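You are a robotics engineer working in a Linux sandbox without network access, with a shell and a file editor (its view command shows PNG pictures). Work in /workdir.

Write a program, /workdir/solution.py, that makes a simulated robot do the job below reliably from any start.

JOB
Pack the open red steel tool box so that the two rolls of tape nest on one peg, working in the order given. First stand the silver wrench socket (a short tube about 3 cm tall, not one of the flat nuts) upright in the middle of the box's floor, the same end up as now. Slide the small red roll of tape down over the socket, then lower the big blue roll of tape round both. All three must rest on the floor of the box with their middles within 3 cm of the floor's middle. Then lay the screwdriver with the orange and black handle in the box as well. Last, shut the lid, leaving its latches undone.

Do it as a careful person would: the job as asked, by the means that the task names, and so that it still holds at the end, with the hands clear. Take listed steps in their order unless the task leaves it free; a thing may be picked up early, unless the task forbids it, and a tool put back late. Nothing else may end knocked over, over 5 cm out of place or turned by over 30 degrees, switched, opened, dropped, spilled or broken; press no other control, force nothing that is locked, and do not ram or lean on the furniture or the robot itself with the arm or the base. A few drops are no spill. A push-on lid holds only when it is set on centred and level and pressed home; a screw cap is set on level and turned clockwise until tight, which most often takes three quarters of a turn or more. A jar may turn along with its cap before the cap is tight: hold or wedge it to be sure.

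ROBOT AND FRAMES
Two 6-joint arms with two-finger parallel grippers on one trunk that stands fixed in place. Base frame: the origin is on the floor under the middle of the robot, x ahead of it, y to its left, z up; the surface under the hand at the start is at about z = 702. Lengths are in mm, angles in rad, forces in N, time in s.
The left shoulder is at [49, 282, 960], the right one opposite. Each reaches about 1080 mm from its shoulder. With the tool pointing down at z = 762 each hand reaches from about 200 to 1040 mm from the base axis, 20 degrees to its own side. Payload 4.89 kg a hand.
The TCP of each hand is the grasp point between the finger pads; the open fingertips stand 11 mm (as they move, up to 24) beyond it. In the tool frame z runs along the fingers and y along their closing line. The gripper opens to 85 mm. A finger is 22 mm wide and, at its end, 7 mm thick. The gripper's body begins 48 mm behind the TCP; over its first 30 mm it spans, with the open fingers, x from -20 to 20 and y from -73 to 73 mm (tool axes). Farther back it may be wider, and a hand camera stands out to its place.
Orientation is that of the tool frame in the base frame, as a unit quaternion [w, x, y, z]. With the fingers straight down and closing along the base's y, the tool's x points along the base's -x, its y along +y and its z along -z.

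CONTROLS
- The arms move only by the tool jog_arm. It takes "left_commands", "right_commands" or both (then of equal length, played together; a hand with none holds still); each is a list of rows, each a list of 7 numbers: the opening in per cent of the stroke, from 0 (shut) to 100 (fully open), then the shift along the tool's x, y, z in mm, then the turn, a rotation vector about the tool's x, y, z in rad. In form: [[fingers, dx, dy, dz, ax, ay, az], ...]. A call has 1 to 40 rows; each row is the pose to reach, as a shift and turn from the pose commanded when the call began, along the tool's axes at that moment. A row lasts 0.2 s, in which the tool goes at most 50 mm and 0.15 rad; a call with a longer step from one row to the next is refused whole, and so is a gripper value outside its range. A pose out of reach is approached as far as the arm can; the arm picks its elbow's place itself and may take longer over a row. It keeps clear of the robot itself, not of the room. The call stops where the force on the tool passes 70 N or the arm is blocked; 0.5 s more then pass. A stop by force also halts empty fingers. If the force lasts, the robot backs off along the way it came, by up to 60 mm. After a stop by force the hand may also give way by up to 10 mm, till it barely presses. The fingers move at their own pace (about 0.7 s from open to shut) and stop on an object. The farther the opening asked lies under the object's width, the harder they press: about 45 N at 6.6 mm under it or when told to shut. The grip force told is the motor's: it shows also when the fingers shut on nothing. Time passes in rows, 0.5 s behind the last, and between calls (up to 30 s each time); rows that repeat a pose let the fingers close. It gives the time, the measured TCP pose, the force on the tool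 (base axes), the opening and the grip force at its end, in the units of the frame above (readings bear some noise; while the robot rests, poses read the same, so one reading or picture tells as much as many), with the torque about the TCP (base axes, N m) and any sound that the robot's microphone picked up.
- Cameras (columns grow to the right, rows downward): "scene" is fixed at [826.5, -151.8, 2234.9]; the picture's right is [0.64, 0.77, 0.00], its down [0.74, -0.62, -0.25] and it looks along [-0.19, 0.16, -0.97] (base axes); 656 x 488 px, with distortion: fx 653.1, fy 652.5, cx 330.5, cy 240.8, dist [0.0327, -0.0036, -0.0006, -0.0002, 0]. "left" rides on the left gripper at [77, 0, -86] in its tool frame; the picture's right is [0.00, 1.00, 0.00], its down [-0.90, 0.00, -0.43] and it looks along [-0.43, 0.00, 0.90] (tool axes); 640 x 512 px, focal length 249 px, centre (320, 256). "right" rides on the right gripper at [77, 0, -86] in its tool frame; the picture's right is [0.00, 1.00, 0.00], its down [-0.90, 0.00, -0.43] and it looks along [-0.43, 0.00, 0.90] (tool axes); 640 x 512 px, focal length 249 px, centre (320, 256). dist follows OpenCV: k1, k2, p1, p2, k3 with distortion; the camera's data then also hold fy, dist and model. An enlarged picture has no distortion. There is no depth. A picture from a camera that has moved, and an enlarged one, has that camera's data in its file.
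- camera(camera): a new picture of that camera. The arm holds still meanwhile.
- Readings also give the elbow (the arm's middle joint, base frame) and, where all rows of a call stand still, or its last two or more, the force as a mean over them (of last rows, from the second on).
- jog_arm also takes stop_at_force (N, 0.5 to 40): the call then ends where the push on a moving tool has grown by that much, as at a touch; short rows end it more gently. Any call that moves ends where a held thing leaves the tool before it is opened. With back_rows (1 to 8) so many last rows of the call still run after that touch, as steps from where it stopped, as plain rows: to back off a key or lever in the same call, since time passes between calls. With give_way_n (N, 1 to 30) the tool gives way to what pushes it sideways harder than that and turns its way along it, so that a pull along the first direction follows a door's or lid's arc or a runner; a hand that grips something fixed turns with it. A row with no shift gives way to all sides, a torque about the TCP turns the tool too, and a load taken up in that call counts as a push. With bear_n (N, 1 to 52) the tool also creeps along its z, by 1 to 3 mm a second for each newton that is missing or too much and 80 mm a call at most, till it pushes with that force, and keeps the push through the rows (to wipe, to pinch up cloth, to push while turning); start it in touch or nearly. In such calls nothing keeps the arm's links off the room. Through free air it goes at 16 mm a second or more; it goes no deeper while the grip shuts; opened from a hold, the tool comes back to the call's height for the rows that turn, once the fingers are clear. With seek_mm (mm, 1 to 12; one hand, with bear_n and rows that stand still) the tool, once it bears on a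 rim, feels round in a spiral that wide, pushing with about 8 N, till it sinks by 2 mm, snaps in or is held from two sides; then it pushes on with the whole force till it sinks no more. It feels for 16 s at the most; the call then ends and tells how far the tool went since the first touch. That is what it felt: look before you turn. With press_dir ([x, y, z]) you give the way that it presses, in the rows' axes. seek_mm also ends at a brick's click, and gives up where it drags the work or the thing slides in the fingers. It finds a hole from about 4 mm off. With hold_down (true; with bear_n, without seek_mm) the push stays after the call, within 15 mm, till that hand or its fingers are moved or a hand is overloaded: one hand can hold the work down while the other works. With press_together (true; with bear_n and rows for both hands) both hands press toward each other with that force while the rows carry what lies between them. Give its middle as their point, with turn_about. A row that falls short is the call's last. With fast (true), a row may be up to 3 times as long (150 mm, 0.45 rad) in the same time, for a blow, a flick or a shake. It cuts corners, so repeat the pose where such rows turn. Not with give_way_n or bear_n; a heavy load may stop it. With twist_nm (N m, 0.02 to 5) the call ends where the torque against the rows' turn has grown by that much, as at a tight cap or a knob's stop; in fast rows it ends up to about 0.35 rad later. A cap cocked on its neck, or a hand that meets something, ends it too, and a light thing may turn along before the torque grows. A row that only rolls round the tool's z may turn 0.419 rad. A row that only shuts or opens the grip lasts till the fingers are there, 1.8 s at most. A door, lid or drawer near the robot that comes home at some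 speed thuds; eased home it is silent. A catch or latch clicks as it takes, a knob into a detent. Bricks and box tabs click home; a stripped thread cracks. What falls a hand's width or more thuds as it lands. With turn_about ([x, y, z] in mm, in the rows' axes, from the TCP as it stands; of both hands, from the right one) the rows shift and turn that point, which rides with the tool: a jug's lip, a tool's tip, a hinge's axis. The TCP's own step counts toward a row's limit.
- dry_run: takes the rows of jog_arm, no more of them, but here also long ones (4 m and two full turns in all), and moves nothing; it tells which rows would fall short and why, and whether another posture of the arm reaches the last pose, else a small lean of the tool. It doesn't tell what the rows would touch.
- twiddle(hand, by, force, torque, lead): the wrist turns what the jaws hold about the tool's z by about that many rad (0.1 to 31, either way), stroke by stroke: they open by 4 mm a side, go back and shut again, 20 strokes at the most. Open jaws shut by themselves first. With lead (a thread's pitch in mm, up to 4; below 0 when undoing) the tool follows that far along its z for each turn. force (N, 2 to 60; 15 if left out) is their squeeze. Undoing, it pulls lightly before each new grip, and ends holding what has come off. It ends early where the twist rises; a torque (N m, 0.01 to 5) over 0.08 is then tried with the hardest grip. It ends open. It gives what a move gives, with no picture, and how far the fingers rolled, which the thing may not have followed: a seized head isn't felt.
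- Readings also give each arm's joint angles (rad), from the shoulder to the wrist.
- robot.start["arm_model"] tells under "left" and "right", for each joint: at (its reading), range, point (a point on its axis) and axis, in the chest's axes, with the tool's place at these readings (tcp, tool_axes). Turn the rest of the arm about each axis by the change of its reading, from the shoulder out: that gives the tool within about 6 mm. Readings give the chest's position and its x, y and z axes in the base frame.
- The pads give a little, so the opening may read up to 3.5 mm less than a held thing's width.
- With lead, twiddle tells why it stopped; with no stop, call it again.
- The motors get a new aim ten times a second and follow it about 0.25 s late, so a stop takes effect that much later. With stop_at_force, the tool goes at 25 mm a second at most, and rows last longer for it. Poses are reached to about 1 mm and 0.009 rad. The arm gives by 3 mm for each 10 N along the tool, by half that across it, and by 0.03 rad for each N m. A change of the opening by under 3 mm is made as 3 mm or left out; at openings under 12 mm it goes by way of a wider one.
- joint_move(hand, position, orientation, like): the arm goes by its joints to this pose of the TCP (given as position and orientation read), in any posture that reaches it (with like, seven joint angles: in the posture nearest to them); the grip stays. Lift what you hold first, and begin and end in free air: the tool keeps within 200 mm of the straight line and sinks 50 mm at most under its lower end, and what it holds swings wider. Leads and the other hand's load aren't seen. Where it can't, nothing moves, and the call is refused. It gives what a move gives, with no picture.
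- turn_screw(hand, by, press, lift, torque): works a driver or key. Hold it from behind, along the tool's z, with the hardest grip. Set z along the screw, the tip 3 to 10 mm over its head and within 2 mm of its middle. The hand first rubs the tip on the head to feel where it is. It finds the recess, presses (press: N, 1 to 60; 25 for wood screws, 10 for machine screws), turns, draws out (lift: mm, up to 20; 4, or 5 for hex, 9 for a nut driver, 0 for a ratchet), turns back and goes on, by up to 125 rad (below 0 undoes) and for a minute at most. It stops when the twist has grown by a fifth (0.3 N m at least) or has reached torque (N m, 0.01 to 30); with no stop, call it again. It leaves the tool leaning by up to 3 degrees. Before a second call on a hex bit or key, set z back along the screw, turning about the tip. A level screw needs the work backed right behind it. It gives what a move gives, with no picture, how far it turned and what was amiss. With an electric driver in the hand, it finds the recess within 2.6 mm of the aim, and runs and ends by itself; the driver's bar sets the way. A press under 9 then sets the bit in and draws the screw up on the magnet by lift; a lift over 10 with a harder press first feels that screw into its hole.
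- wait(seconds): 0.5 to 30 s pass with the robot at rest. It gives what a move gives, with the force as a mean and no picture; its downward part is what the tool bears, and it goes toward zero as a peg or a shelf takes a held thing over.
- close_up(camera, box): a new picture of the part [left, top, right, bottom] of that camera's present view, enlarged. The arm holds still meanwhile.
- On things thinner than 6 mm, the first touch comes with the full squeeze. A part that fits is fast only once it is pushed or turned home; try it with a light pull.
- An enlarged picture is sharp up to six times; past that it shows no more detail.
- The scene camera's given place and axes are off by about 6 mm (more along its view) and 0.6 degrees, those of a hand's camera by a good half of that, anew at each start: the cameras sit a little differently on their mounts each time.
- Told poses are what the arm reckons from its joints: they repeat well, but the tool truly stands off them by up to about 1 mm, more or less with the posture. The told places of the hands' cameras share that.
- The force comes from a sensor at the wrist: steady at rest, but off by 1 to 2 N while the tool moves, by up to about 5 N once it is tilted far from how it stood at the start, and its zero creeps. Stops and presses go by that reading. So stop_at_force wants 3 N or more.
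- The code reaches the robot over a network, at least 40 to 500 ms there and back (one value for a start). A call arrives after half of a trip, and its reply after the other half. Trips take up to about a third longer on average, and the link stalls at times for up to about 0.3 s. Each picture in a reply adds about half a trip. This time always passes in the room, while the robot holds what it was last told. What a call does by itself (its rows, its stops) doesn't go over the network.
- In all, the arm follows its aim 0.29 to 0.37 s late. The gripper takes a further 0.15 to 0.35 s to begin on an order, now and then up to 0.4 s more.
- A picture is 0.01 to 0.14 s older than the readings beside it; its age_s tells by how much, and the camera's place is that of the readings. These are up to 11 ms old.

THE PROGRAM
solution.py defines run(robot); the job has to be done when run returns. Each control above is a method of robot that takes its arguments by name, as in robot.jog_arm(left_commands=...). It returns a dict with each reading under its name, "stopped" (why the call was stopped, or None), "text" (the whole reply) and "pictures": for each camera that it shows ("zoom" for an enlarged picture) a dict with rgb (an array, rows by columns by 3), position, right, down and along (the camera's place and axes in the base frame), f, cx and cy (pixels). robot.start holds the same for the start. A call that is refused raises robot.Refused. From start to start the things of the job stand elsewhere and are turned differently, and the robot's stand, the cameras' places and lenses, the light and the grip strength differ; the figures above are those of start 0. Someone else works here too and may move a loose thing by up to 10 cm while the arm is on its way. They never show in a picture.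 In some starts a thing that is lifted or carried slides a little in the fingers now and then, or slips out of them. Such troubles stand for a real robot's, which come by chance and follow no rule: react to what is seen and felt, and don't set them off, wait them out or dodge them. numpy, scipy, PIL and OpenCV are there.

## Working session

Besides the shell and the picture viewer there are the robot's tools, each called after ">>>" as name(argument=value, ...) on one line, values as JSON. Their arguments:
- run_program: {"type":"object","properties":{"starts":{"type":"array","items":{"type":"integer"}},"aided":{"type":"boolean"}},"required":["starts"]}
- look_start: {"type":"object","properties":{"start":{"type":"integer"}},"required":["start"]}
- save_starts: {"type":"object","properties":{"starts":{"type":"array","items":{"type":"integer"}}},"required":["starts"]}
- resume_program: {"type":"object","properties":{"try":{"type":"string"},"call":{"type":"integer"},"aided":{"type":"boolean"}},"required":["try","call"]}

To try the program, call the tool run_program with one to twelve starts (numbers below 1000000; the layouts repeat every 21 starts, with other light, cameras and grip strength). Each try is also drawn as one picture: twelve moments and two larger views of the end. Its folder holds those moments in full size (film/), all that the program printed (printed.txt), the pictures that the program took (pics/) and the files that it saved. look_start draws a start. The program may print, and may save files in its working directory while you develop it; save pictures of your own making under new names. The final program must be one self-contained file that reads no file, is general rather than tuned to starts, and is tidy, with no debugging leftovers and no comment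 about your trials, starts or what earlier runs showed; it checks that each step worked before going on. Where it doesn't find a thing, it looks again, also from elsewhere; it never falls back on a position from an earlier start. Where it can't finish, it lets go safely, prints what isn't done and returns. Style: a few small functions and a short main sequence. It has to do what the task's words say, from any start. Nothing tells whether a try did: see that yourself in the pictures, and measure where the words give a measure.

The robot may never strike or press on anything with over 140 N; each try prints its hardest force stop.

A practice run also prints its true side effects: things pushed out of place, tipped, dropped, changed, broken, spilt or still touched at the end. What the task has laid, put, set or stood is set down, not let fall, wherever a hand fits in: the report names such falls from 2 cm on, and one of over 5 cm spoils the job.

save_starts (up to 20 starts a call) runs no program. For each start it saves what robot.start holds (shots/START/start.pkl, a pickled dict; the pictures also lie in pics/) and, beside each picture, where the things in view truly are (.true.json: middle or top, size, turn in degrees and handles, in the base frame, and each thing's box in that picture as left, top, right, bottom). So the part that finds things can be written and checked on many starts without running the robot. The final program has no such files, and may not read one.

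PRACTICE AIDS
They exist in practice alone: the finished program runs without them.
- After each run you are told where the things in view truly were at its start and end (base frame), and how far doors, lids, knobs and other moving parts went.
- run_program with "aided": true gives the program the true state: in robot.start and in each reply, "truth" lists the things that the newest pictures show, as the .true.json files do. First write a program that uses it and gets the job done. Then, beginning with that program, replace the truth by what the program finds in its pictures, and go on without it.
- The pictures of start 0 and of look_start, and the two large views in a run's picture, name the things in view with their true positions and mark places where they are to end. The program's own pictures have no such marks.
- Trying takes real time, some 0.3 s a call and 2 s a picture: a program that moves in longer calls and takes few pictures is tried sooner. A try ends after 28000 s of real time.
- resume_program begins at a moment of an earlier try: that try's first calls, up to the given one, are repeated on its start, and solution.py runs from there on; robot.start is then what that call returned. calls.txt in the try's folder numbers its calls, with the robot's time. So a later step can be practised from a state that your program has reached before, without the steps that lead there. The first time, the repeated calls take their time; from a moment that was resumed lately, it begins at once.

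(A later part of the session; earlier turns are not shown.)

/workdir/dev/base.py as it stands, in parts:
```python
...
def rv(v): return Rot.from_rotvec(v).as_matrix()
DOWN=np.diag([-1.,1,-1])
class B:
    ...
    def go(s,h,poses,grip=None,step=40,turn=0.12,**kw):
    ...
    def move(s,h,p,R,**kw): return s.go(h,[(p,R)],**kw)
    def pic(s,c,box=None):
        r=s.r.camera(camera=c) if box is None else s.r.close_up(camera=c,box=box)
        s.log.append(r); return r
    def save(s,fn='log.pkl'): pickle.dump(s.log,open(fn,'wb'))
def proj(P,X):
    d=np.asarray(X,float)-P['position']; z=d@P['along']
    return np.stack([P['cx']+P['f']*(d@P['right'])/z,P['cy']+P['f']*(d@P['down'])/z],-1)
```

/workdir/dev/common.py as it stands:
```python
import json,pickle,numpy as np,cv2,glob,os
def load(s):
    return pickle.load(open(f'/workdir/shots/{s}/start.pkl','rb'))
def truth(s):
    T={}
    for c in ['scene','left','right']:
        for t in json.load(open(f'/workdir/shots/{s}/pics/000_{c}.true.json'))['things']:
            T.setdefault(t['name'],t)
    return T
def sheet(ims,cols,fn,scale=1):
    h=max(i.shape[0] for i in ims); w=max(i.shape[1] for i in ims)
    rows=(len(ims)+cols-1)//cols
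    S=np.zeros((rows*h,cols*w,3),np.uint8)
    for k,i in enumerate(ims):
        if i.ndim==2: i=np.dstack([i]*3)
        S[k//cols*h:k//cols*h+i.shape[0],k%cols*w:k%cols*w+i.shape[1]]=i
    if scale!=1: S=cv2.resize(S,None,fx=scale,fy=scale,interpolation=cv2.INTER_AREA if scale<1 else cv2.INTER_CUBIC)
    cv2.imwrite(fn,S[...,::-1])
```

View /workdir/dev/a.png

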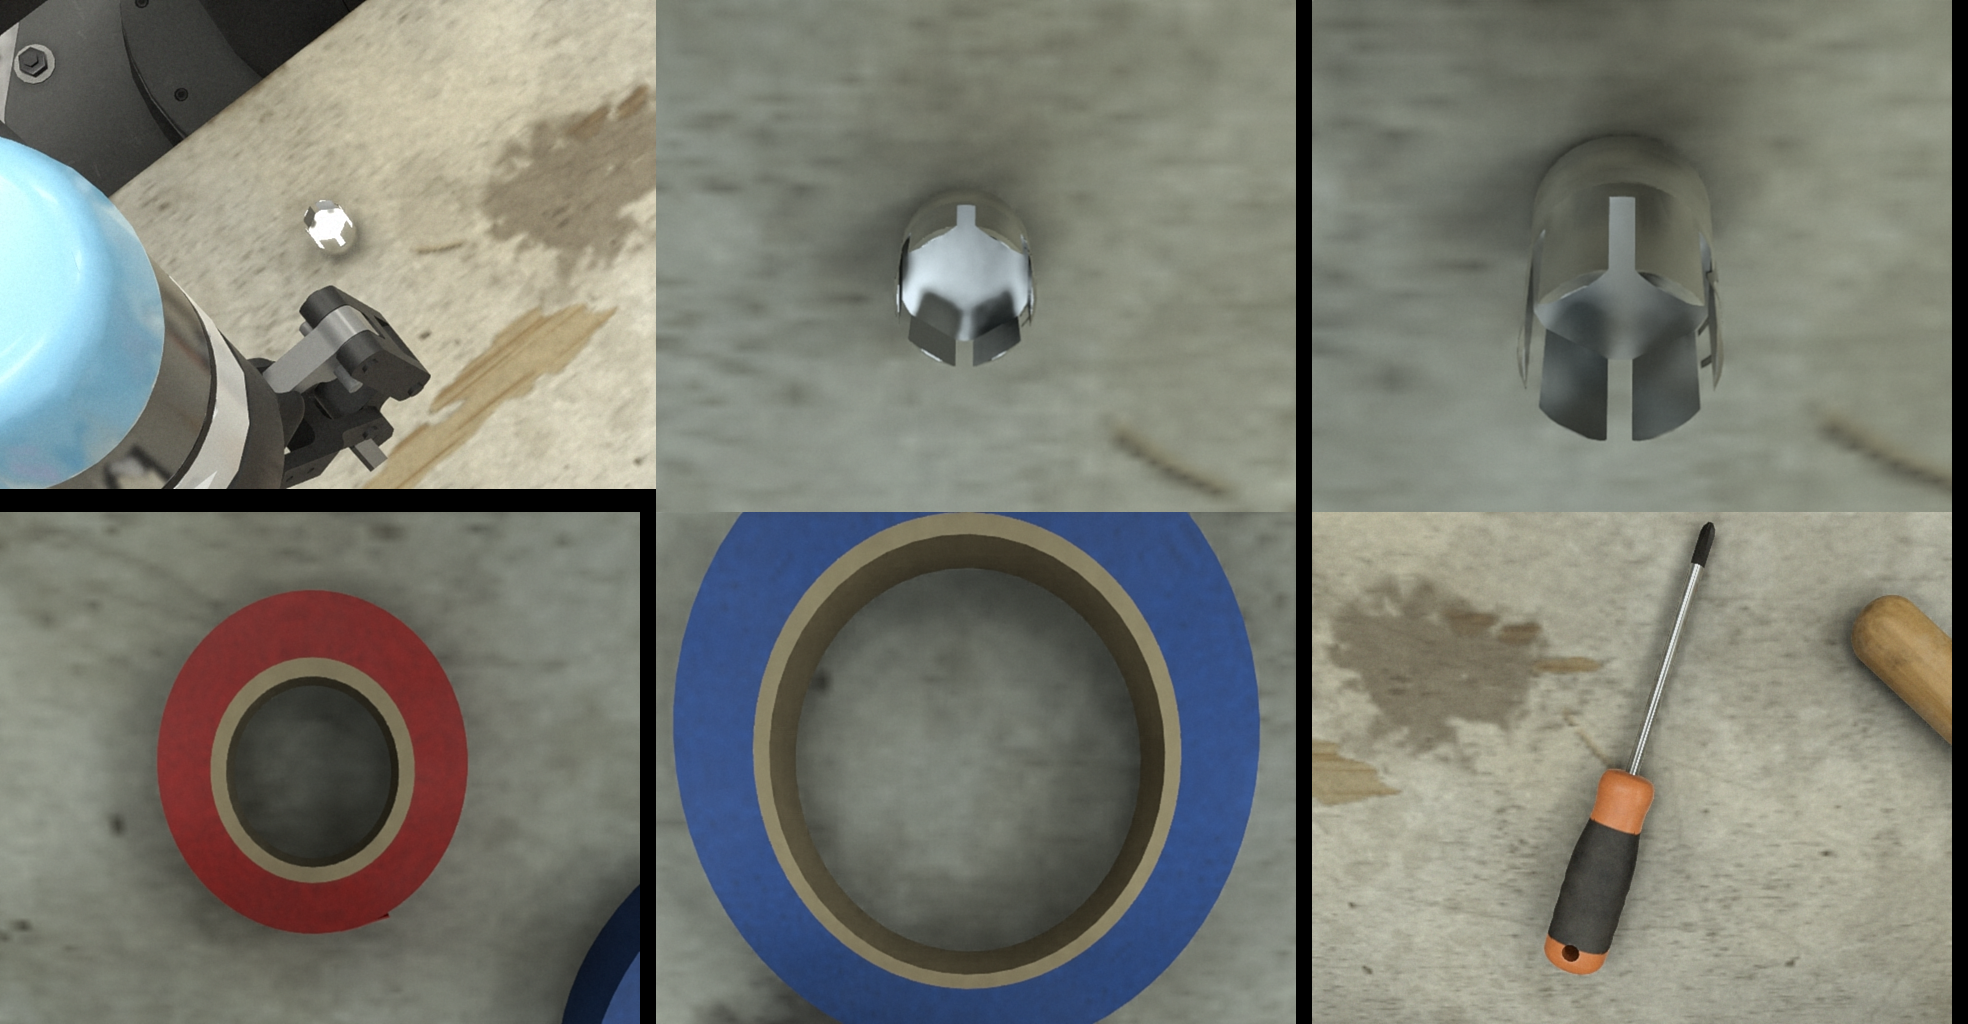

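View /workdir/dev/b.png

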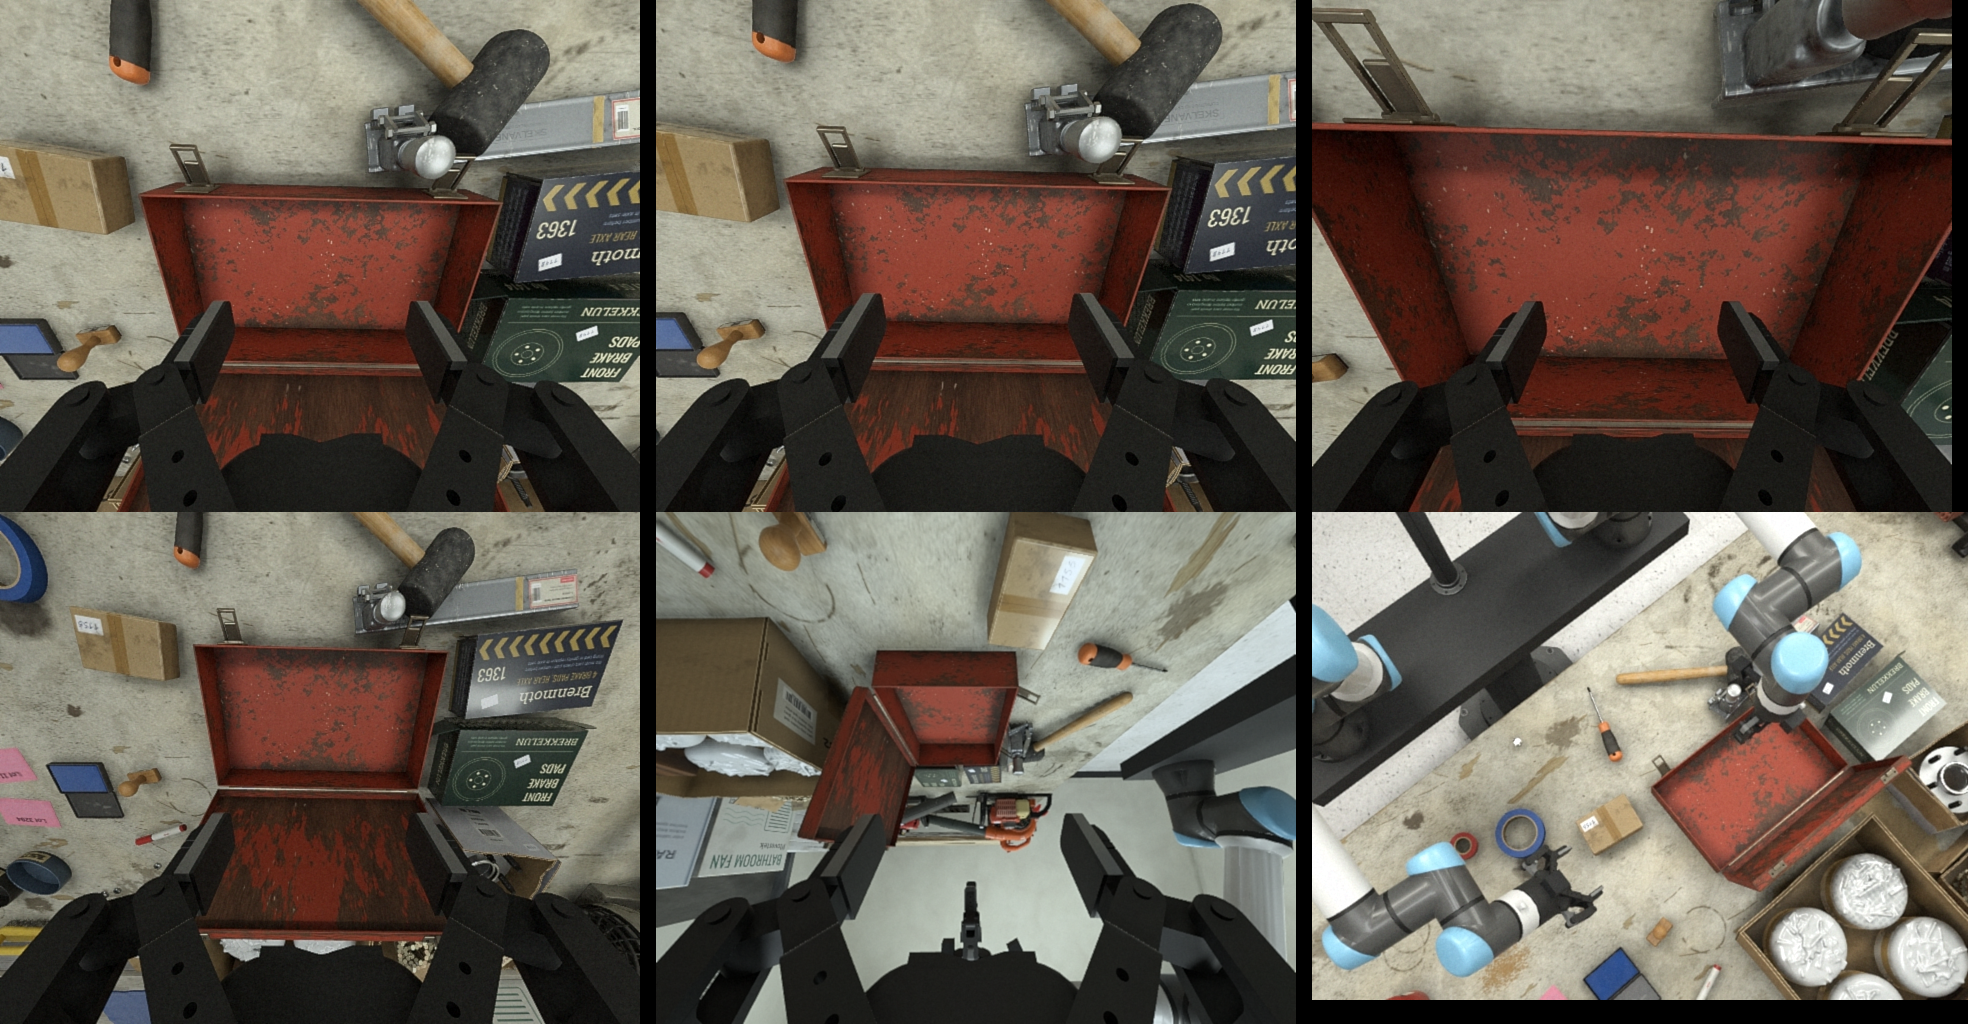

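```bash
cd /workdir/dev; cat >> common.py <<'E'
from base import *
def ortho(P,c,z,size,res,ex=(0,-1,0),ey=(-1,0,0)):
    w,h=int(size[0]/res),int(size[1]/res)
    u,v=np.meshgrid((np.arange(w)-w/2)*res,(np.arange(h)-h/2)*res)
    X=np.array([c[0],c[1],z])+u[...,None]*np.array(ex)+v[...,None]*np.array(ey)
    m=proj(P,X).astype(np.float32)
    return cv2.remap(P['rgb'],m[...,0],m[...,1],cv2.INTER_CUBIC)
def grid(im,res,step=20):
    im=im.copy(); h,w=im.shape[:2]
    for k in range(-30,31):
        x=int(w/2+k*step/res); y=int(h/2+k*step/res)
        cv2.line(im,(x,0),(x,12),(255,255,0)); cv2.line(im,(0,y),(12,y),(255,255,0))
        if k%2==0: cv2.putText(im,str(k*step),(x-10,25),0,.4,(255,255,0)); cv2.putText(im,str(k*step),(14,y+4),0,.4,(255,255,0))
    return im
E
python3 -c "
from common import *
L=pickle.load(open('../runs/004_start0/log.pkl','rb'))
P=L[-3]['pictures']['left']; P2=L[-6]['pictures']['left']
a=np.radians(-1.3); ex=(np.sin(a),-np.cos(a),0); ey=(-np.cos(a),-np.sin(a),0)
ims=[grid(ortho(p,(739,239),z,(460,340),.5,ex,ey),.5) for z in (705,778) for p in (P,P2)]
sheet(ims,2,'a.png')
d=load(0); print(d['arm_model']['left']); 
for s in (1,5,10): 
  m=load(s)['arm_model']['right']; p=np.array(m['point']); ax=np.array(m['axis']); print(m['at'],np.linalg.norm(np.diff(np.vstack([p,m['tcp']]),axis=0),axis=1), np.diff(p,axis=0)@ax[1])
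"
```

```text
{'at': [0.0829, 0.08412, 0.0, 1.47411, 1.5591, 1.57027, 0.08325], 'range': [[-2.96706, 2.96706], [-1.65806, 1.95477], [0.0, 0.0], [0.03491, 2.86234], [-1.15192, 4.76475], [-2.96706, 2.96706], [-3.05433, 3.05433]], 'point': [[60.0, 420.0, 0.0], [48.6, 282.5, 0.0], [48.6, 282.5, 0.0], [95.0, 410.1, 423.5], [485.6, 377.6, 428.4], [475.1, 251.0, 428.4], [574.9, 242.7, 328.5]], 'axis': [[0.0, 0.0, -1.0], [0.0828, 0.9966, 0.0], [0.0, 0.0, 0.0], [0.0828, 0.9966, 0.0], [-0.0828, -0.9966, 0.0], [0.9966, -0.0828, 0.0009], [-0.0008, 0.0005, 1.0]], 'slides': [False, False, False, False, False, False, False], 'tcp': [575.0, 242.6, 186.5], 'tool_axes': [[-1.0, -0.0003, -0.0008], [-0.0003, 1.0, -0.0005], [0.0008, -0.0005, -1.0]]}
[-0.07348, -0.02496, 0.0, 1.75214, 1.72683, 1.57115, -0.07261] [137.97017794   0.         444.74272338 392.04068666 127.04085957
 141.40314707 142.1       ] [ 1.3796982e+02  0.0000000e+00 -1.3093222e+02 -7.5970000e-02
  1.2704053e+02 -6.2040000e-02]
[-0.13265, 0.22305, 0.0, 1.43117, 1.65475, 1.57324, -0.13352] [138.0185857    0.         444.75294265 392.00257652 127.01594388
 141.50226147 142.00056338] [ 1.3801725e+02  0.0000000e+00 -1.3101942e+02 -1.8480000e-02
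  1.2701472e+02 -2.5704000e-01]
[0.38572, 0.23475, 0.0, 1.39574, 1.63014, 1.5708, 0.38607] [138.02905491   0.         444.70140544 391.94597842 126.99834645
 141.38076248 142.10007037] [ 1.3802413e+02  0.0000000e+00 -1.3101788e+02  8.3000000e-03
  1.2699379e+02  2.8000000e-04]
```

View /workdir/dev/a.png

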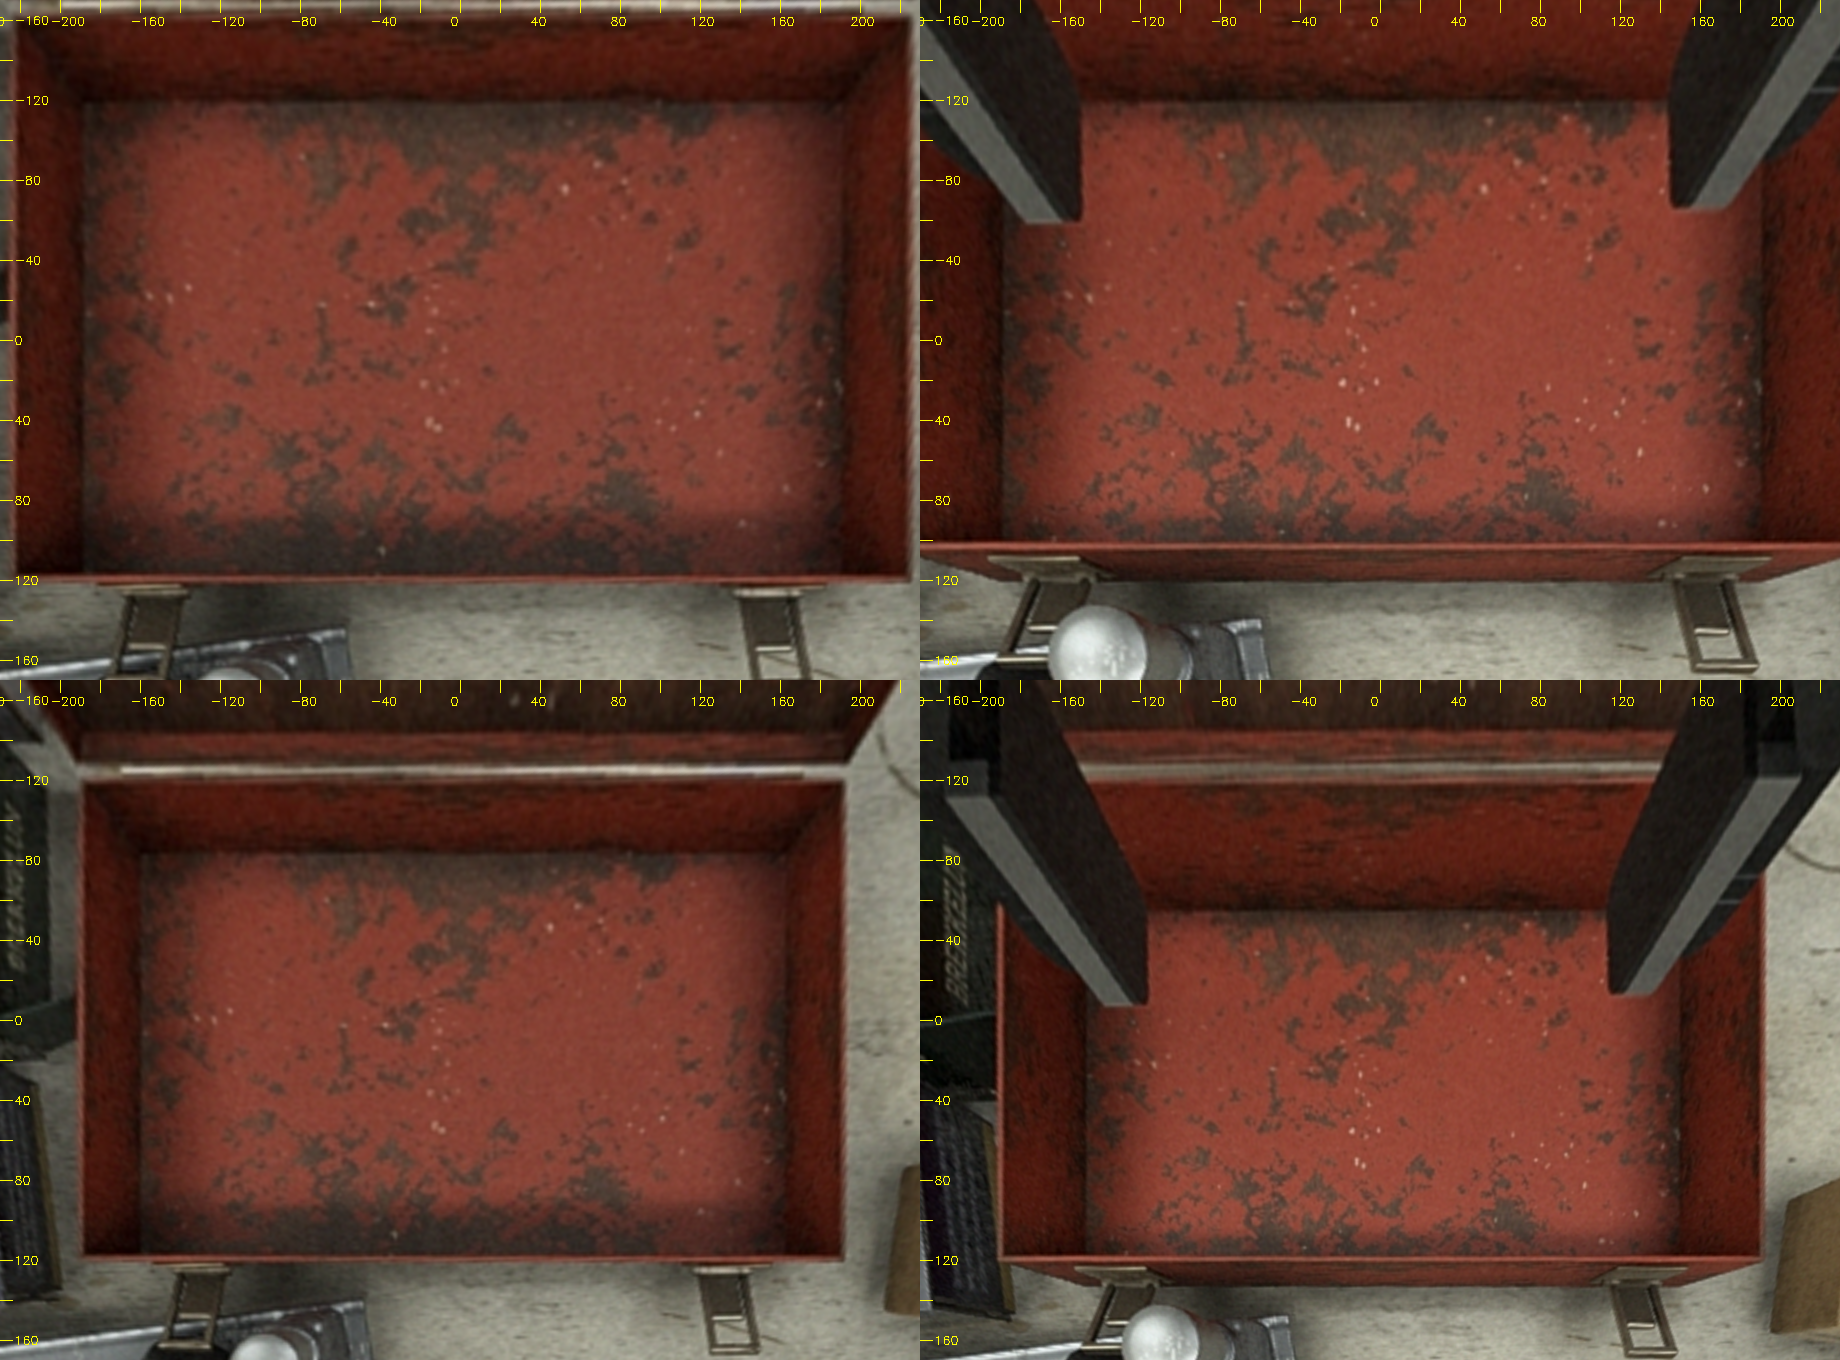

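```bash
cd /workdir; cat > solution.py <<'E'
import sys; sys.path.insert(0,'/workdir/dev')
from base import *
def run(robot):
    b=B(robot); T={t['name']:t for t in robot.start['truth']}
    L=T['tool box lid']; piv=np.array(L['pivot']); c=np.array(T['red tool box']['top'])
    u=piv-c; u[2]=0; u/=np.linalg.norm(u); Z=np.array([0,0,1.]); w=np.cross(Z,u)
    def lid(th):
        th=np.radians(th); return -u*np.cos(th)+Z*np.sin(th), u*np.sin(th)+Z*np.cos(th)
    def tool(a):
        l,n=lid(a); z=-l; y=n; return np.stack([np.cross(y,z),y,z],1)
    def at(th,a,r=240,nn=11):
        l,n=lid(th); return piv+l*r+n*nn-w*30, tool(a)
    def now():
        r=b.pic('scene'); return [t['now'] for t in r['truth'] if t['name']=='tool box lid'], r['left_force'], r['left_position']
    p,R=at(100,65)
    print(R)
    b.move('left',p+Z*100-u*30,R); b.pic('left'); print(now())
    b.move('left',p,R); b.pic('left'); print(now())
    for th in [92,85,80,70,60,45,30,20]:
        b.go('left',[at(th,min(65,th+20))],step=8); print(th,now(),b.last['text'][-200:] if 'ound' in b.last['text'] else '')
        robot.wait(seconds=1);print('   ',now())
        b.pic('left')
    b.save()
E
```

```text
(no output)
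```

>>> run_program(starts=[0], aided=true)

```text
start 0: the program crashed; ended at 4 s after 3 calls; force stops 0; side effects: none; picture: runs/005_start0/film.png
truly, at the start (base frame, mm): socket middle [317.0, -118.0, 716.0], turned 179.0 degrees; red tool box top [739.0, 239.0, 705.0], turned -91.0 degrees; insulating tape middle [435.0, -363.0, 711.0], turned 119.0 degrees; masking tape middle [496.0, -245.0, 714.0], turned -91.0 degrees; cross screwdriver middle [409.0, 68.0, 717.0], turned 162.0 degrees; tool box lid middle [905.0, 236.0, 896.0], turned to 100.0 degrees (shut 0.0, open 100.0); crimper anvil middle [574.0, 326.0, 819.0], slid to -0.0 (shut 0.0, open 11.0); left tool box latch middle [599.0, 382.0, 754.0], turned to 55.3 degrees (shut 0.0, open 60.0); right tool box latch middle [592.0, 103.0, 752.0], turned to 60.0 degrees (shut 0.0, open 60.0); crimper jaws middle [538.0, 322.0, 728.0], turned to -0.0 degrees (shut 0.0, open 6.0); rubber mallet middle [444.0, 297.0, 732.0], turned -127.0 degrees
truly, at the end (base frame, mm): socket middle [317.0, -118.0, 716.0], turned 179.0 degrees; red tool box top [739.0, 239.0, 705.0], turned -91.0 degrees; insulating tape middle [435.0, -363.0, 711.0], turned 119.0 degrees; masking tape middle [496.0, -245.0, 714.0], turned -91.0 degrees; cross screwdriver middle [409.0, 68.0, 717.0], turned 162.0 degrees; tool box lid middle [905.0, 236.0, 896.0], turned to 100.0 degrees (shut 0.0, open 100.0); wrapped lamp shade middle [1085.0, 253.0, 782.0], turned -90.0 degrees; wrapped lamp shade middle [1085.0, 78.0, 782.0], turned -50.0 degrees; white hub carton right flap middle [1016.0, 473.0, 827.0], turned to 175.0 degrees (shut -90.0, open 176.0); red tool box middle [739.0, 239.0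, 740.0], turned -91.0 degrees; crimper anvil middle [574.0, 326.0, 819.0], slid to -0.0 (shut 0.0, open 11.0)
truly, parts that move: tool box lid turns from 0 (shut) to 100 (open) degrees: 100 at the start, 100 to 100 on the way, 100 at the end; crimper anvil slides from 0 (shut) to 11 (open) mm: -0 at the start, -0 to -0 on the way, -0 at the end; left tool box latch turns from 0 (shut) to 60 (open) degrees: 55.3 at the start, 55.3 to 55.3 on the way, 55.3 at the end; right tool box latch turns from 0 (shut) to 60 (open) degrees: 60 at the start, 60 to 60 on the way, 60 at the end; crimper jaws turns from 0 (shut) to 6 (open) degrees: -0 at the start, -0 to -0 on the way, -0 at the end; white hub carton right flap turns from -90 (shut) to 176 (open) degrees: 175 at the start, 175 to 175 on the way, 175 at the end
[[ 1.62580135e-02  9.06188000e-01  4.22562404e-01]
 [ 9.99867830e-01 -1.47347642e-02 -6.87093340e-03]
 [-8.67361738e-19  4.22618262e-01 -9.06307787e-01]]
Traceback (most recent call last):
  File "solution.py", line 17, in run
    b.move('left',p+Z*100-u*30,R); b.pic('left'); print(now())
                                                        ~~~^^
  File "solution.py", line 14, in now
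    r=b.pic('scene'); return [t['now'] for t in r['truth'] if t['name']=='tool box lid'], r['left_force'], r['left_position']
                                                                                          ~^^^^^^^^^^^^^^
KeyError: 'left_force'
```

```bash
cd /workdir; sed -i "s/r\['left_force'\], r\['left_position'\]/b.last['left_force'], b.last['left_position']/; s/robot.wait(seconds=1);/b.last=robot.wait(seconds=1);/" solution.py
```

```text
(no output)
```

>>> run_program(starts=[0], aided=true)

```text
start 0: the program ran to its end; ended at 43 s after 46 calls; force stops 0; side effects: none; picture: runs/006_start0/film.png
truly, at the start (base frame, mm): socket middle [317.0, -118.0, 716.0], turned 179.0 degrees; red tool box top [739.0, 239.0, 705.0], turned -91.0 degrees; insulating tape middle [435.0, -363.0, 711.0], turned 119.0 degrees; masking tape middle [496.0, -245.0, 714.0], turned -91.0 degrees; cross screwdriver middle [409.0, 68.0, 717.0], turned 162.0 degrees; tool box lid middle [905.0, 236.0, 896.0], turned to 100.0 degrees (shut 0.0, open 100.0); crimper anvil middle [574.0, 326.0, 819.0], slid to -0.0 (shut 0.0, open 11.0); left tool box latch middle [599.0, 382.0, 754.0], turned to 55.3 degrees (shut 0.0, open 60.0); right tool box latch middle [592.0, 103.0, 752.0], turned to 60.0 degrees (shut 0.0, open 60.0); crimper jaws middle [538.0, 322.0, 728.0], turned to -0.0 degrees (shut 0.0, open 6.0); rubber mallet middle [444.0, 297.0, 732.0], turned -127.0 degrees
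truly, at the end (base frame, mm): socket middle [317.0, -118.0, 716.0], turned 179.0 degrees; red tool box top [739.0, 239.0, 705.0], turned -91.0 degrees; insulating tape middle [435.0, -363.0, 711.0], turned 119.0 degrees; masking tape middle [496.0, -245.0, 714.0], turned -91.0 degrees; cross screwdriver middle [409.0, 68.0, 717.0], turned 162.0 degrees; tool box lid middle [905.0, 236.0, 896.0], turned to 100.0 degrees (shut 0.0, open 100.0); crimper anvil middle [574.0, 326.0, 819.0], slid to -0.0 (shut 0.0, open 11.0); right tool box latch middle [592.0, 103.0, 752.0], turned to 60.0 degrees (shut 0.0, open 60.0); red tool box middle [739.0, 239.0, 740.0], turned -91.0 degrees; crimper jaws middle [538.0, 322.0, 728.0], turned to -0.0 degrees (shut 0.0, open 6.0); left tool box latch middle [599.0, 382.0, 754.0], turned to 55.3 degrees (shut 0.0, open 60.0); rubber mallet middle [444.0, 297.0, 732.0], turned -127.0 degrees; corner bead crimper middle [554.0, 466.0, 746.0], turned -84.0 degrees; spark plugs carton middle [615.0, -75.0, 729.0], turned -99.0 degrees; blue brake pad box lid middle [633.0, 587.0, 756.0], turned to -0.0 degrees (shut 0.0, open 150.0); blue brake pad box middle [656.0, 589.0, 732.0], turned -84.0 degrees
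truly, parts that move: tool box lid turns from 0 (shut) to 100 (open) degrees: 100 at the start, 100 to 100 on the way, 100 at the end; crimper anvil slides from 0 (shut) to 11 (open) mm: -0 at the start, -0 to -0 on the way, -0 at the end; left tool box latch turns from 0 (shut) to 60 (open) degrees: 55.3 at the start, 55.3 to 55.3 on the way, 55.3 at the end; right tool box latch turns from 0 (shut) to 60 (open) degrees: 60 at the start, 60 to 60 on the way, 60 at the end; crimper jaws turns from 0 (shut) to 6 (open) degrees: -0 at the start, -0 to -0 on the way, -0 at the end; white hub carton right flap turns from -90 (shut) to 176 (open) degrees: 175 at the start, 175 to 175 on the way, 175 at the end; red-printed nail carton front flap turns from -90 (shut) to 176 (open) degrees: 176 at the start, 176 to 176 on the way, 176 at the end; blue brake pad box lid turns from 0 (shut) to 150 (open) degrees: -0 at the start, -0 to -0 on the way, -0 at the end
[[ 1.62580135e-02  9.06188000e-01  4.22562404e-01]
 [ 9.99867830e-01 -1.47347642e-02 -6.87093340e-03]
 [-8.67361738e-19  4.22618262e-01 -9.06307787e-01]]
([100.0], [-0.9, -1.0, -1.5], [883.8, 206.6, 1112.7])
([100.0], [-1.5, -0.8, -1.0], [914.3, 205.9, 1012.6])
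92 ([100.0], [-0.4, -1.1, -1.8], [881.3, 207.6, 1017.3]) 
    ([100.0], [-0.6, -1.3, -1.6], [881.4, 207.6, 1017.3])
85 ([100.0], [-1.0, -1.4, -1.4], [851.5, 206.7, 1018.1]) 
    ([100.0], [-0.9, -1.2, -1.2], [851.6, 206.6, 1018.1])
80 ([100.0], [-0.5, -1.5, -1.4], [830.3, 208.0, 1015.8]) 
    ([100.0], [-0.9, -1.2, -1.4], [830.4, 208.0, 1015.8])
70 ([100.0], [-0.6, -1.2, -1.4], [789.5, 207.8, 1007.2]) 
    ([100.0], [-0.5, -1.3, -1.2], [789.3, 208.3, 1007.4])
60 ([100.0], [-0.2, -1.0, -1.5], [751.3, 208.1, 991.8]) 
    ([100.0], [-0.6, -1.1, -1.5], [751.4, 208.1, 991.0])
45 ([100.0], [-1.1, -1.4, -1.2], [699.9, 210.5, 956.1]) 
    ([100.0], [-1.1, -1.1, -1.0], [699.9, 210.6, 956.1])
30 ([100.0], [-1.1, -1.7, -2.9], [658.6, 209.7, 907.5]) 
    ([100.0], [-0.9, -1.9, -2.6], [658.7, 209.8, 907.6])
20 ([100.0], [-1.5, -2.1, -3.5], [639.8, 210.3, 870.5]) 
    ([100.0], [-1.6, -2.5, -3.3], [639.7, 210.2, 870.5])
```

```bash
cd /workdir; sed -i "s/r=240,nn=11/r=225,nn=11/; s/b.move('left',p+Z\*100-u\*30,R)/p,R=at(100,75); b.move('left',p+Z*100,R,grip=70)/; s/at(th,min(65,th+20))/at(th,min(75,th+20))/" solution.py; tail -14 solution.py
```

```text
        l,n=lid(a); z=-l; y=n; return np.stack([np.cross(y,z),y,z],1)
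    def at(th,a,r=225,nn=11):
        l,n=lid(th); return piv+l*r+n*nn-w*30, tool(a)
    def now():
        r=b.pic('scene'); return [t['now'] for t in r['truth'] if t['name']=='tool box lid'], b.last['left_force'], b.last['left_position']
    p,R=at(100,65)
    print(R)
    p,R=at(100,75); b.move('left',p+Z*100,R,grip=70); b.pic('left'); print(now())
    b.move('left',p,R); b.pic('left'); print(now())
    for th in [92,85,80,70,60,45,30,20]:
        b.go('left',[at(th,min(75,th+20))],step=8); print(th,now(),b.last['text'][-200:] if 'ound' in b.last['text'] else '')
        b.last=robot.wait(seconds=1);print('   ',now())
        b.pic('left')
    b.save()
```

>>> run_program(starts=[0], aided=true)

```text
start 0: the program ran to its end; ended at 42 s after 46 calls; force stops 0; side effects: tool box lid is still touched; picture: runs/007_start0/film.png
truly, at the start (base frame, mm): socket middle [317.0, -118.0, 716.0], turned 179.0 degrees; red tool box top [739.0, 239.0, 705.0], turned -91.0 degrees; insulating tape middle [435.0, -363.0, 711.0], turned 119.0 degrees; masking tape middle [496.0, -245.0, 714.0], turned -91.0 degrees; cross screwdriver middle [409.0, 68.0, 717.0], turned 162.0 degrees; tool box lid middle [905.0, 236.0, 896.0], turned to 100.0 degrees (shut 0.0, open 100.0); crimper anvil middle [574.0, 326.0, 819.0], slid to -0.0 (shut 0.0, open 11.0); left tool box latch middle [599.0, 382.0, 754.0], turned to 55.3 degrees (shut 0.0, open 60.0); right tool box latch middle [592.0, 103.0, 752.0], turned to 60.0 degrees (shut 0.0, open 60.0); crimper jaws middle [538.0, 322.0, 728.0], turned to -0.0 degrees (shut 0.0, open 6.0); rubber mallet middle [444.0, 297.0, 732.0], turned -127.0 degrees
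truly, at the end (base frame, mm): socket middle [317.0, -118.0, 716.0], turned 179.0 degrees; insulating tape middle [435.0, -363.0, 711.0], turned 119.0 degrees; masking tape middle [496.0, -245.0, 714.0], turned -91.0 degrees; cross screwdriver middle [409.0, 68.0, 717.0], turned 162.0 degrees; tool box lid middle [749.0, 239.0, 833.0], turned to 16.3 degrees (shut 0.0, open 100.0); crimper anvil middle [574.0, 326.0, 819.0], slid to -0.0 (shut 0.0, open 11.0); right tool box latch middle [592.0, 103.0, 752.0], turned to 60.0 degrees (shut 0.0, open 60.0); red tool box middle [739.0, 239.0, 740.0], turned -91.0 degrees; crimper jaws middle [538.0, 322.0, 728.0], turned to -0.0 degrees (shut 0.0, open 6.0); left tool box latch middle [599.0, 382.0, 754.0], turned to 55.7 degrees (shut 0.0, open 60.0); rubber mallet middle [444.0, 297.0, 732.0], turned -127.0 degrees; corner bead crimper middle [554.0, 466.0, 746.0], turned -84.0 degrees; spark plugs carton middle [615.0, -75.0, 729.0], turned -99.0 degrees; blue brake pad box lid middle [633.0, 587.0, 756.0], turned to -0.0 degrees (shut 0.0, open 150.0); blue brake pad box middle [656.0, 589.0, 732.0], turned -84.0 degrees; green brake pad box lid middle [796.0, 592.0, 763.0], turned to -0.0 degrees (shut 0.0, open 150.0)
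truly, parts that move: tool box lid turns from 0 (shut) to 100 (open) degrees: 100 at the start, 16.3 to 100 on the way, 16.3 at the end; crimper anvil slides from 0 (shut) to 11 (open) mm: -0 at the start, -0 to -0 on the way, -0 at the end; left tool box latch turns from 0 (shut) to 60 (open) degrees: 55.3 at the start, 55.3 to 55.7 on the way, 55.7 at the end; right tool box latch turns from 0 (shut) to 60 (open) degrees: 60 at the start, 60 to 60 on the way, 60 at the end; crimper jaws turns from 0 (shut) to 6 (open) degrees: -0 at the start, -0 to -0 on the way, -0 at the end; white hub carton right flap turns from -90 (shut) to 176 (open) degrees: 175 at the start, 175 to 175 on the way, 175 at the end; red-printed nail carton front flap turns from -90 (shut) to 176 (open) degrees: 176 at the start, 176 to 176 on the way, 176 at the end; blue brake pad box lid turns from 0 (shut) to 150 (open) degrees: -0 at the start, -0 to -0 on the way, -0 at the end
[[ 1.62580135e-02  9.06188000e-01  4.22562404e-01]
 [ 9.99867830e-01 -1.47347642e-02 -6.87093340e-03]
 [-8.67361738e-19  4.22618262e-01 -9.06307787e-01]]
([100.0], [-0.4, -0.8, -1.0], [911.6, 206.9, 1098.6])
([100.0], [-1.1, -0.9, -0.3], [911.4, 205.9, 997.3])
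92 ([94.5], [1.0, -0.7, 0.7], [880.9, 206.7, 1002.4]) 
    ([94.5], [0.7, -0.9, 0.0], [880.8, 206.5, 1002.2])
85 ([87.7], [-0.1, -1.3, -0.9], [852.4, 207.1, 1003.1]) 
    ([87.7], [-0.1, -1.0, -1.0], [852.5, 207.4, 1003.2])
80 ([83.0], [-0.4, -0.8, -0.7], [833.1, 207.2, 1001.0]) 
    ([83.0], [-0.6, -1.3, -0.6], [833.1, 207.2, 1001.3])
70 ([65.5], [-0.4, -0.9, -1.2], [795.3, 208.0, 992.9]) 
    ([65.7], [-1.3, -1.2, -1.7], [795.3, 207.9, 992.7])
60 ([56.1], [-2.0, -0.3, -1.8], [758.0, 209.0, 978.3]) 
    ([56.1], [-2.2, -0.3, -1.9], [757.9, 209.0, 978.3])
45 ([41.5], [-2.3, -0.6, -3.3], [710.6, 208.9, 945.1]) 
    ([41.5], [-3.1, -1.2, -2.8], [710.6, 208.9, 945.1])
30 ([26.3], [-2.7, -0.7, -5.2], [672.1, 210.0, 899.4]) 
    ([26.4], [-2.4, -1.9, -5.7], [672.2, 210.0, 899.7])
20 ([16.3], [-3.0, -2.8, -6.2], [653.4, 210.8, 865.3]) 
    ([16.3], [-3.5, -3.4, -6.8], [653.4, 210.8, 865.2])
```

View /workdir/runs/007_start0/film.png

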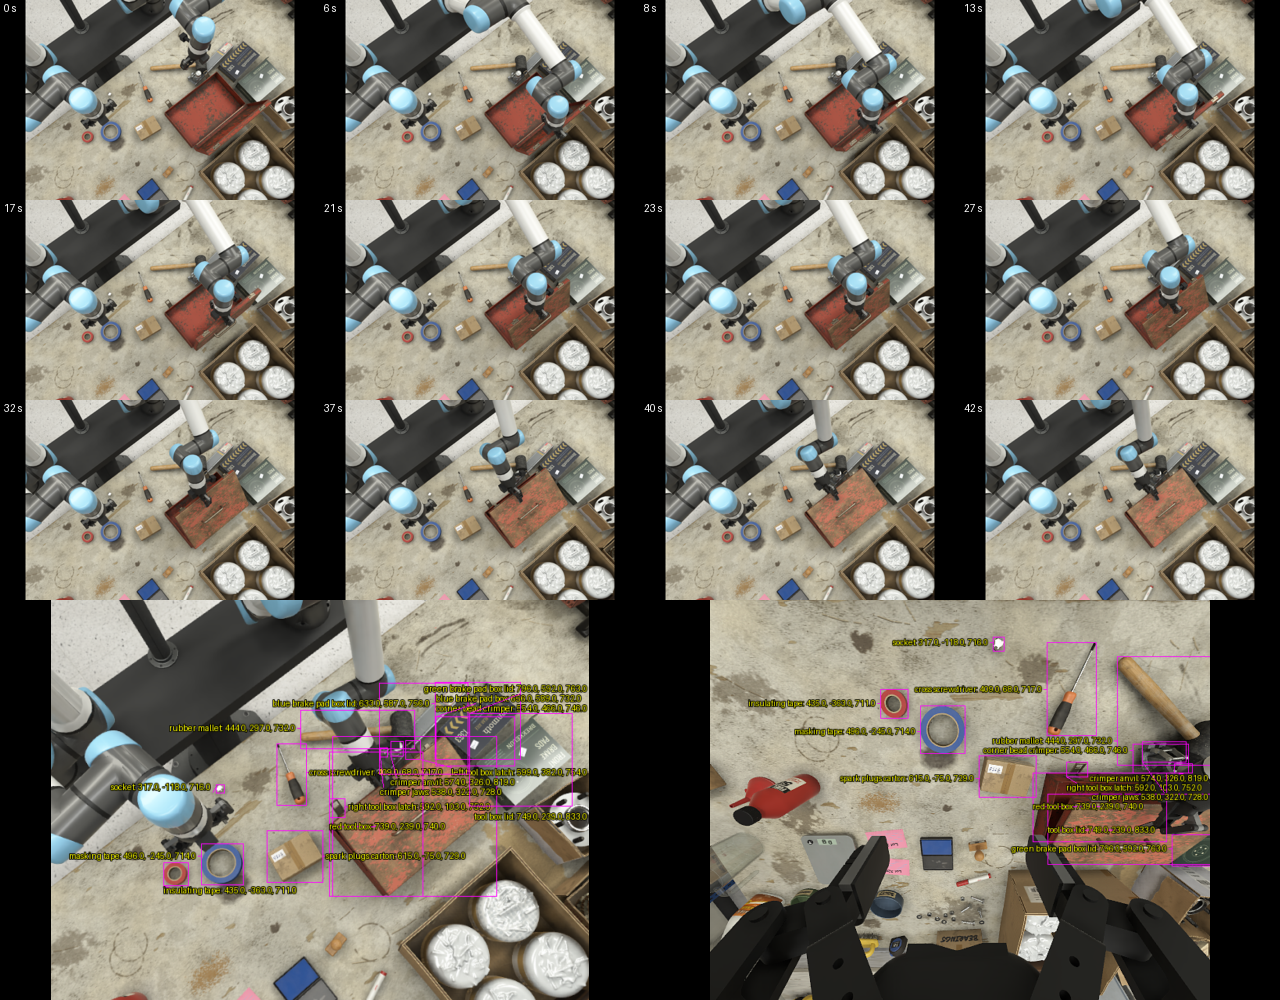

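```bash
cd /workdir; cat > solution.py <<'E'
import sys; sys.path.insert(0,'/workdir/dev')
from base import *
def run(robot):
    b=B(robot)
    b.move('left',[500,330,1100],DOWN)
    R=rv([1.1,0,0])@rv([0,0,np.pi/2])@DOWN
    b.move('right',[500,-200,1180],R); 
    for yaw,g in [(0,100),(np.pi/2,100),(np.pi/2,55),(np.pi/2,22)]:
        b.move('left',[500,330,1100],rv([0,0,yaw])@DOWN,grip=g); b.last=robot.wait(seconds=1)
        r=b.pic('right'); u,v=proj(r['pictures']['right'],[500,330,1220]); print(u,v,b.last['left_finger_gap'],b.last['left_position'],b.last['left_joint angles'])
        b.pic('right',[int(u-110),int(v-88),int(u+110),int(v+88)])
    b.save()
E
```

```text
(no output)
```

>>> run_program(starts=[13])

```text
start 13: the program ran to its end; ended at 26 s after 18 calls; force stops 0; side effects: none; picture: runs/008_start13/film.png
truly, at the start (base frame, mm): socket middle [276.0, -134.0, 716.0], turned -175.0 degrees; red tool box top [739.0, 139.0, 705.0], turned -91.0 degrees; insulating tape middle [376.0, -458.0, 711.0], turned -91.0 degrees; masking tape middle [523.0, -352.0, 714.0], turned -66.0 degrees; cross screwdriver middle [398.0, -69.0, 717.0], turned -41.0 degrees; tool box lid middle [905.0, 136.0, 896.0], turned to 100.0 degrees (shut 0.0, open 100.0); crimper anvil middle [574.0, 226.0, 819.0], slid to -0.0 (shut 0.0, open 11.0); fuel bottle cap middle [650.0, -750.0, 886.0], turned -90.0 degrees; right tool box latch middle [592.0, 3.0, 752.0], turned to 60.0 degrees (shut 0.0, open 60.0); left tool box latch middle [599.0, 282.0, 754.0], turned to 55.3 degrees (shut 0.0, open 60.0); crimper jaws middle [538.0, 222.0, 728.0], turned to -0.0 degrees (shut 0.0, open 6.0); rubber mallet middle [444.0, 197.0, 732.0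], turned -127.0 degrees; corner bead crimper middle [554.0, 366.0, 746.0], turned -84.0 degrees; red tool box middle [739.0, 139.0, 740.0], turned -91.0 degrees; fuel bottle middle [650.0, -750.0, 797.0], turned -90.0 degrees
truly, at the end (base frame, mm): socket middle [276.0, -134.0, 716.0], turned -175.0 degrees; red tool box top [739.0, 139.0, 705.0], turned -91.0 degrees; insulating tape middle [376.0, -458.0, 711.0], turned -91.0 degrees; masking tape middle [523.0, -352.0, 714.0], turned -66.0 degrees; cross screwdriver middle [398.0, -69.0, 717.0], turned -41.0 degrees; tool box lid middle [905.0, 136.0, 896.0], turned to 100.0 degrees (shut 0.0, open 100.0); crimper anvil middle [574.0, 226.0, 819.0], slid to -0.0 (shut 0.0, open 11.0); left tool box latch middle [599.0, 282.0, 754.0], turned to 55.3 degrees (shut 0.0, open 60.0); rubber mallet middle [444.0, 197.0, 732.0], turned -127.0 degrees; corner bead crimper middle [554.0, 366.0, 746.0], turned -84.0 degrees; crimper jaws middle [538.0, 222.0, 728.0], turned to -0.0 degrees (shut 0.0, open 6.0); blue brake pad box lid middle [633.0, 487.0, 756.0], turned to -0.0 degrees (shut 0.0, open 150.0); blue brake pad box middle [656.0, 489.0, 732.0], turned -84.0 degrees
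truly, parts that move: tool box lid turns from 0 (shut) to 100 (open) degrees: 100 at the start, 100 to 100 on the way, 100 at the end; crimper anvil slides from 0 (shut) to 11 (open) mm: -0 at the start, -0 to -0 on the way, -0 at the end; right tool box latch turns from 0 (shut) to 60 (open) degrees: 60 at the start, 60 to 60 on the way, 60 at the end; left tool box latch turns from 0 (shut) to 60 (open) degrees: 55.3 at the start, 55.3 to 55.3 on the way, 55.3 at the end; crimper jaws turns from 0 (shut) to 6 (open) degrees: -0 at the start, -0 to -0 on the way, -0 at the end; blue brake pad box lid turns from 0 (shut) to 150 (open) degrees: -0 at the start, -0 to -0 on the way, -0 at the end
321.02313121328535 289.6939931332387 85.3 [499.5, 329.6, 1100.4] [-0.101, -0.147, 0.0, 1.815, 1.669, 1.571, -0.101]
320.99813908159274 289.69398534388796 85.3 [500.0, 330.1, 1100.5] [-0.101, -0.145, 0.0, 1.812, 1.667, 1.571, 1.466]
320.99813908159274 289.6939931332387 47.2 [499.7, 330.1, 1099.6] [-0.101, -0.145, 0.0, 1.815, 1.669, 1.571, 1.475]
321.02313121328535 289.6939931332387 18.5 [500.5, 329.6, 1100.4] [-0.101, -0.148, 0.0, 1.819, 1.677, 1.569, 1.468]
```

```bash
cd /workdir/dev; python3 -c "
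from common import *
L=pickle.load(open('../runs/008_start13/log.pkl','rb'))
ims=[grid(ortho(r['pictures']['zoom'],(500,330),1100+120,(440,400),.6,(1,0,0),(0,0,-1)),.6) for r in L if 'zoom' in r['pictures']]
sheet(ims,2,'a.png')
"
```

```text
(no output)
```

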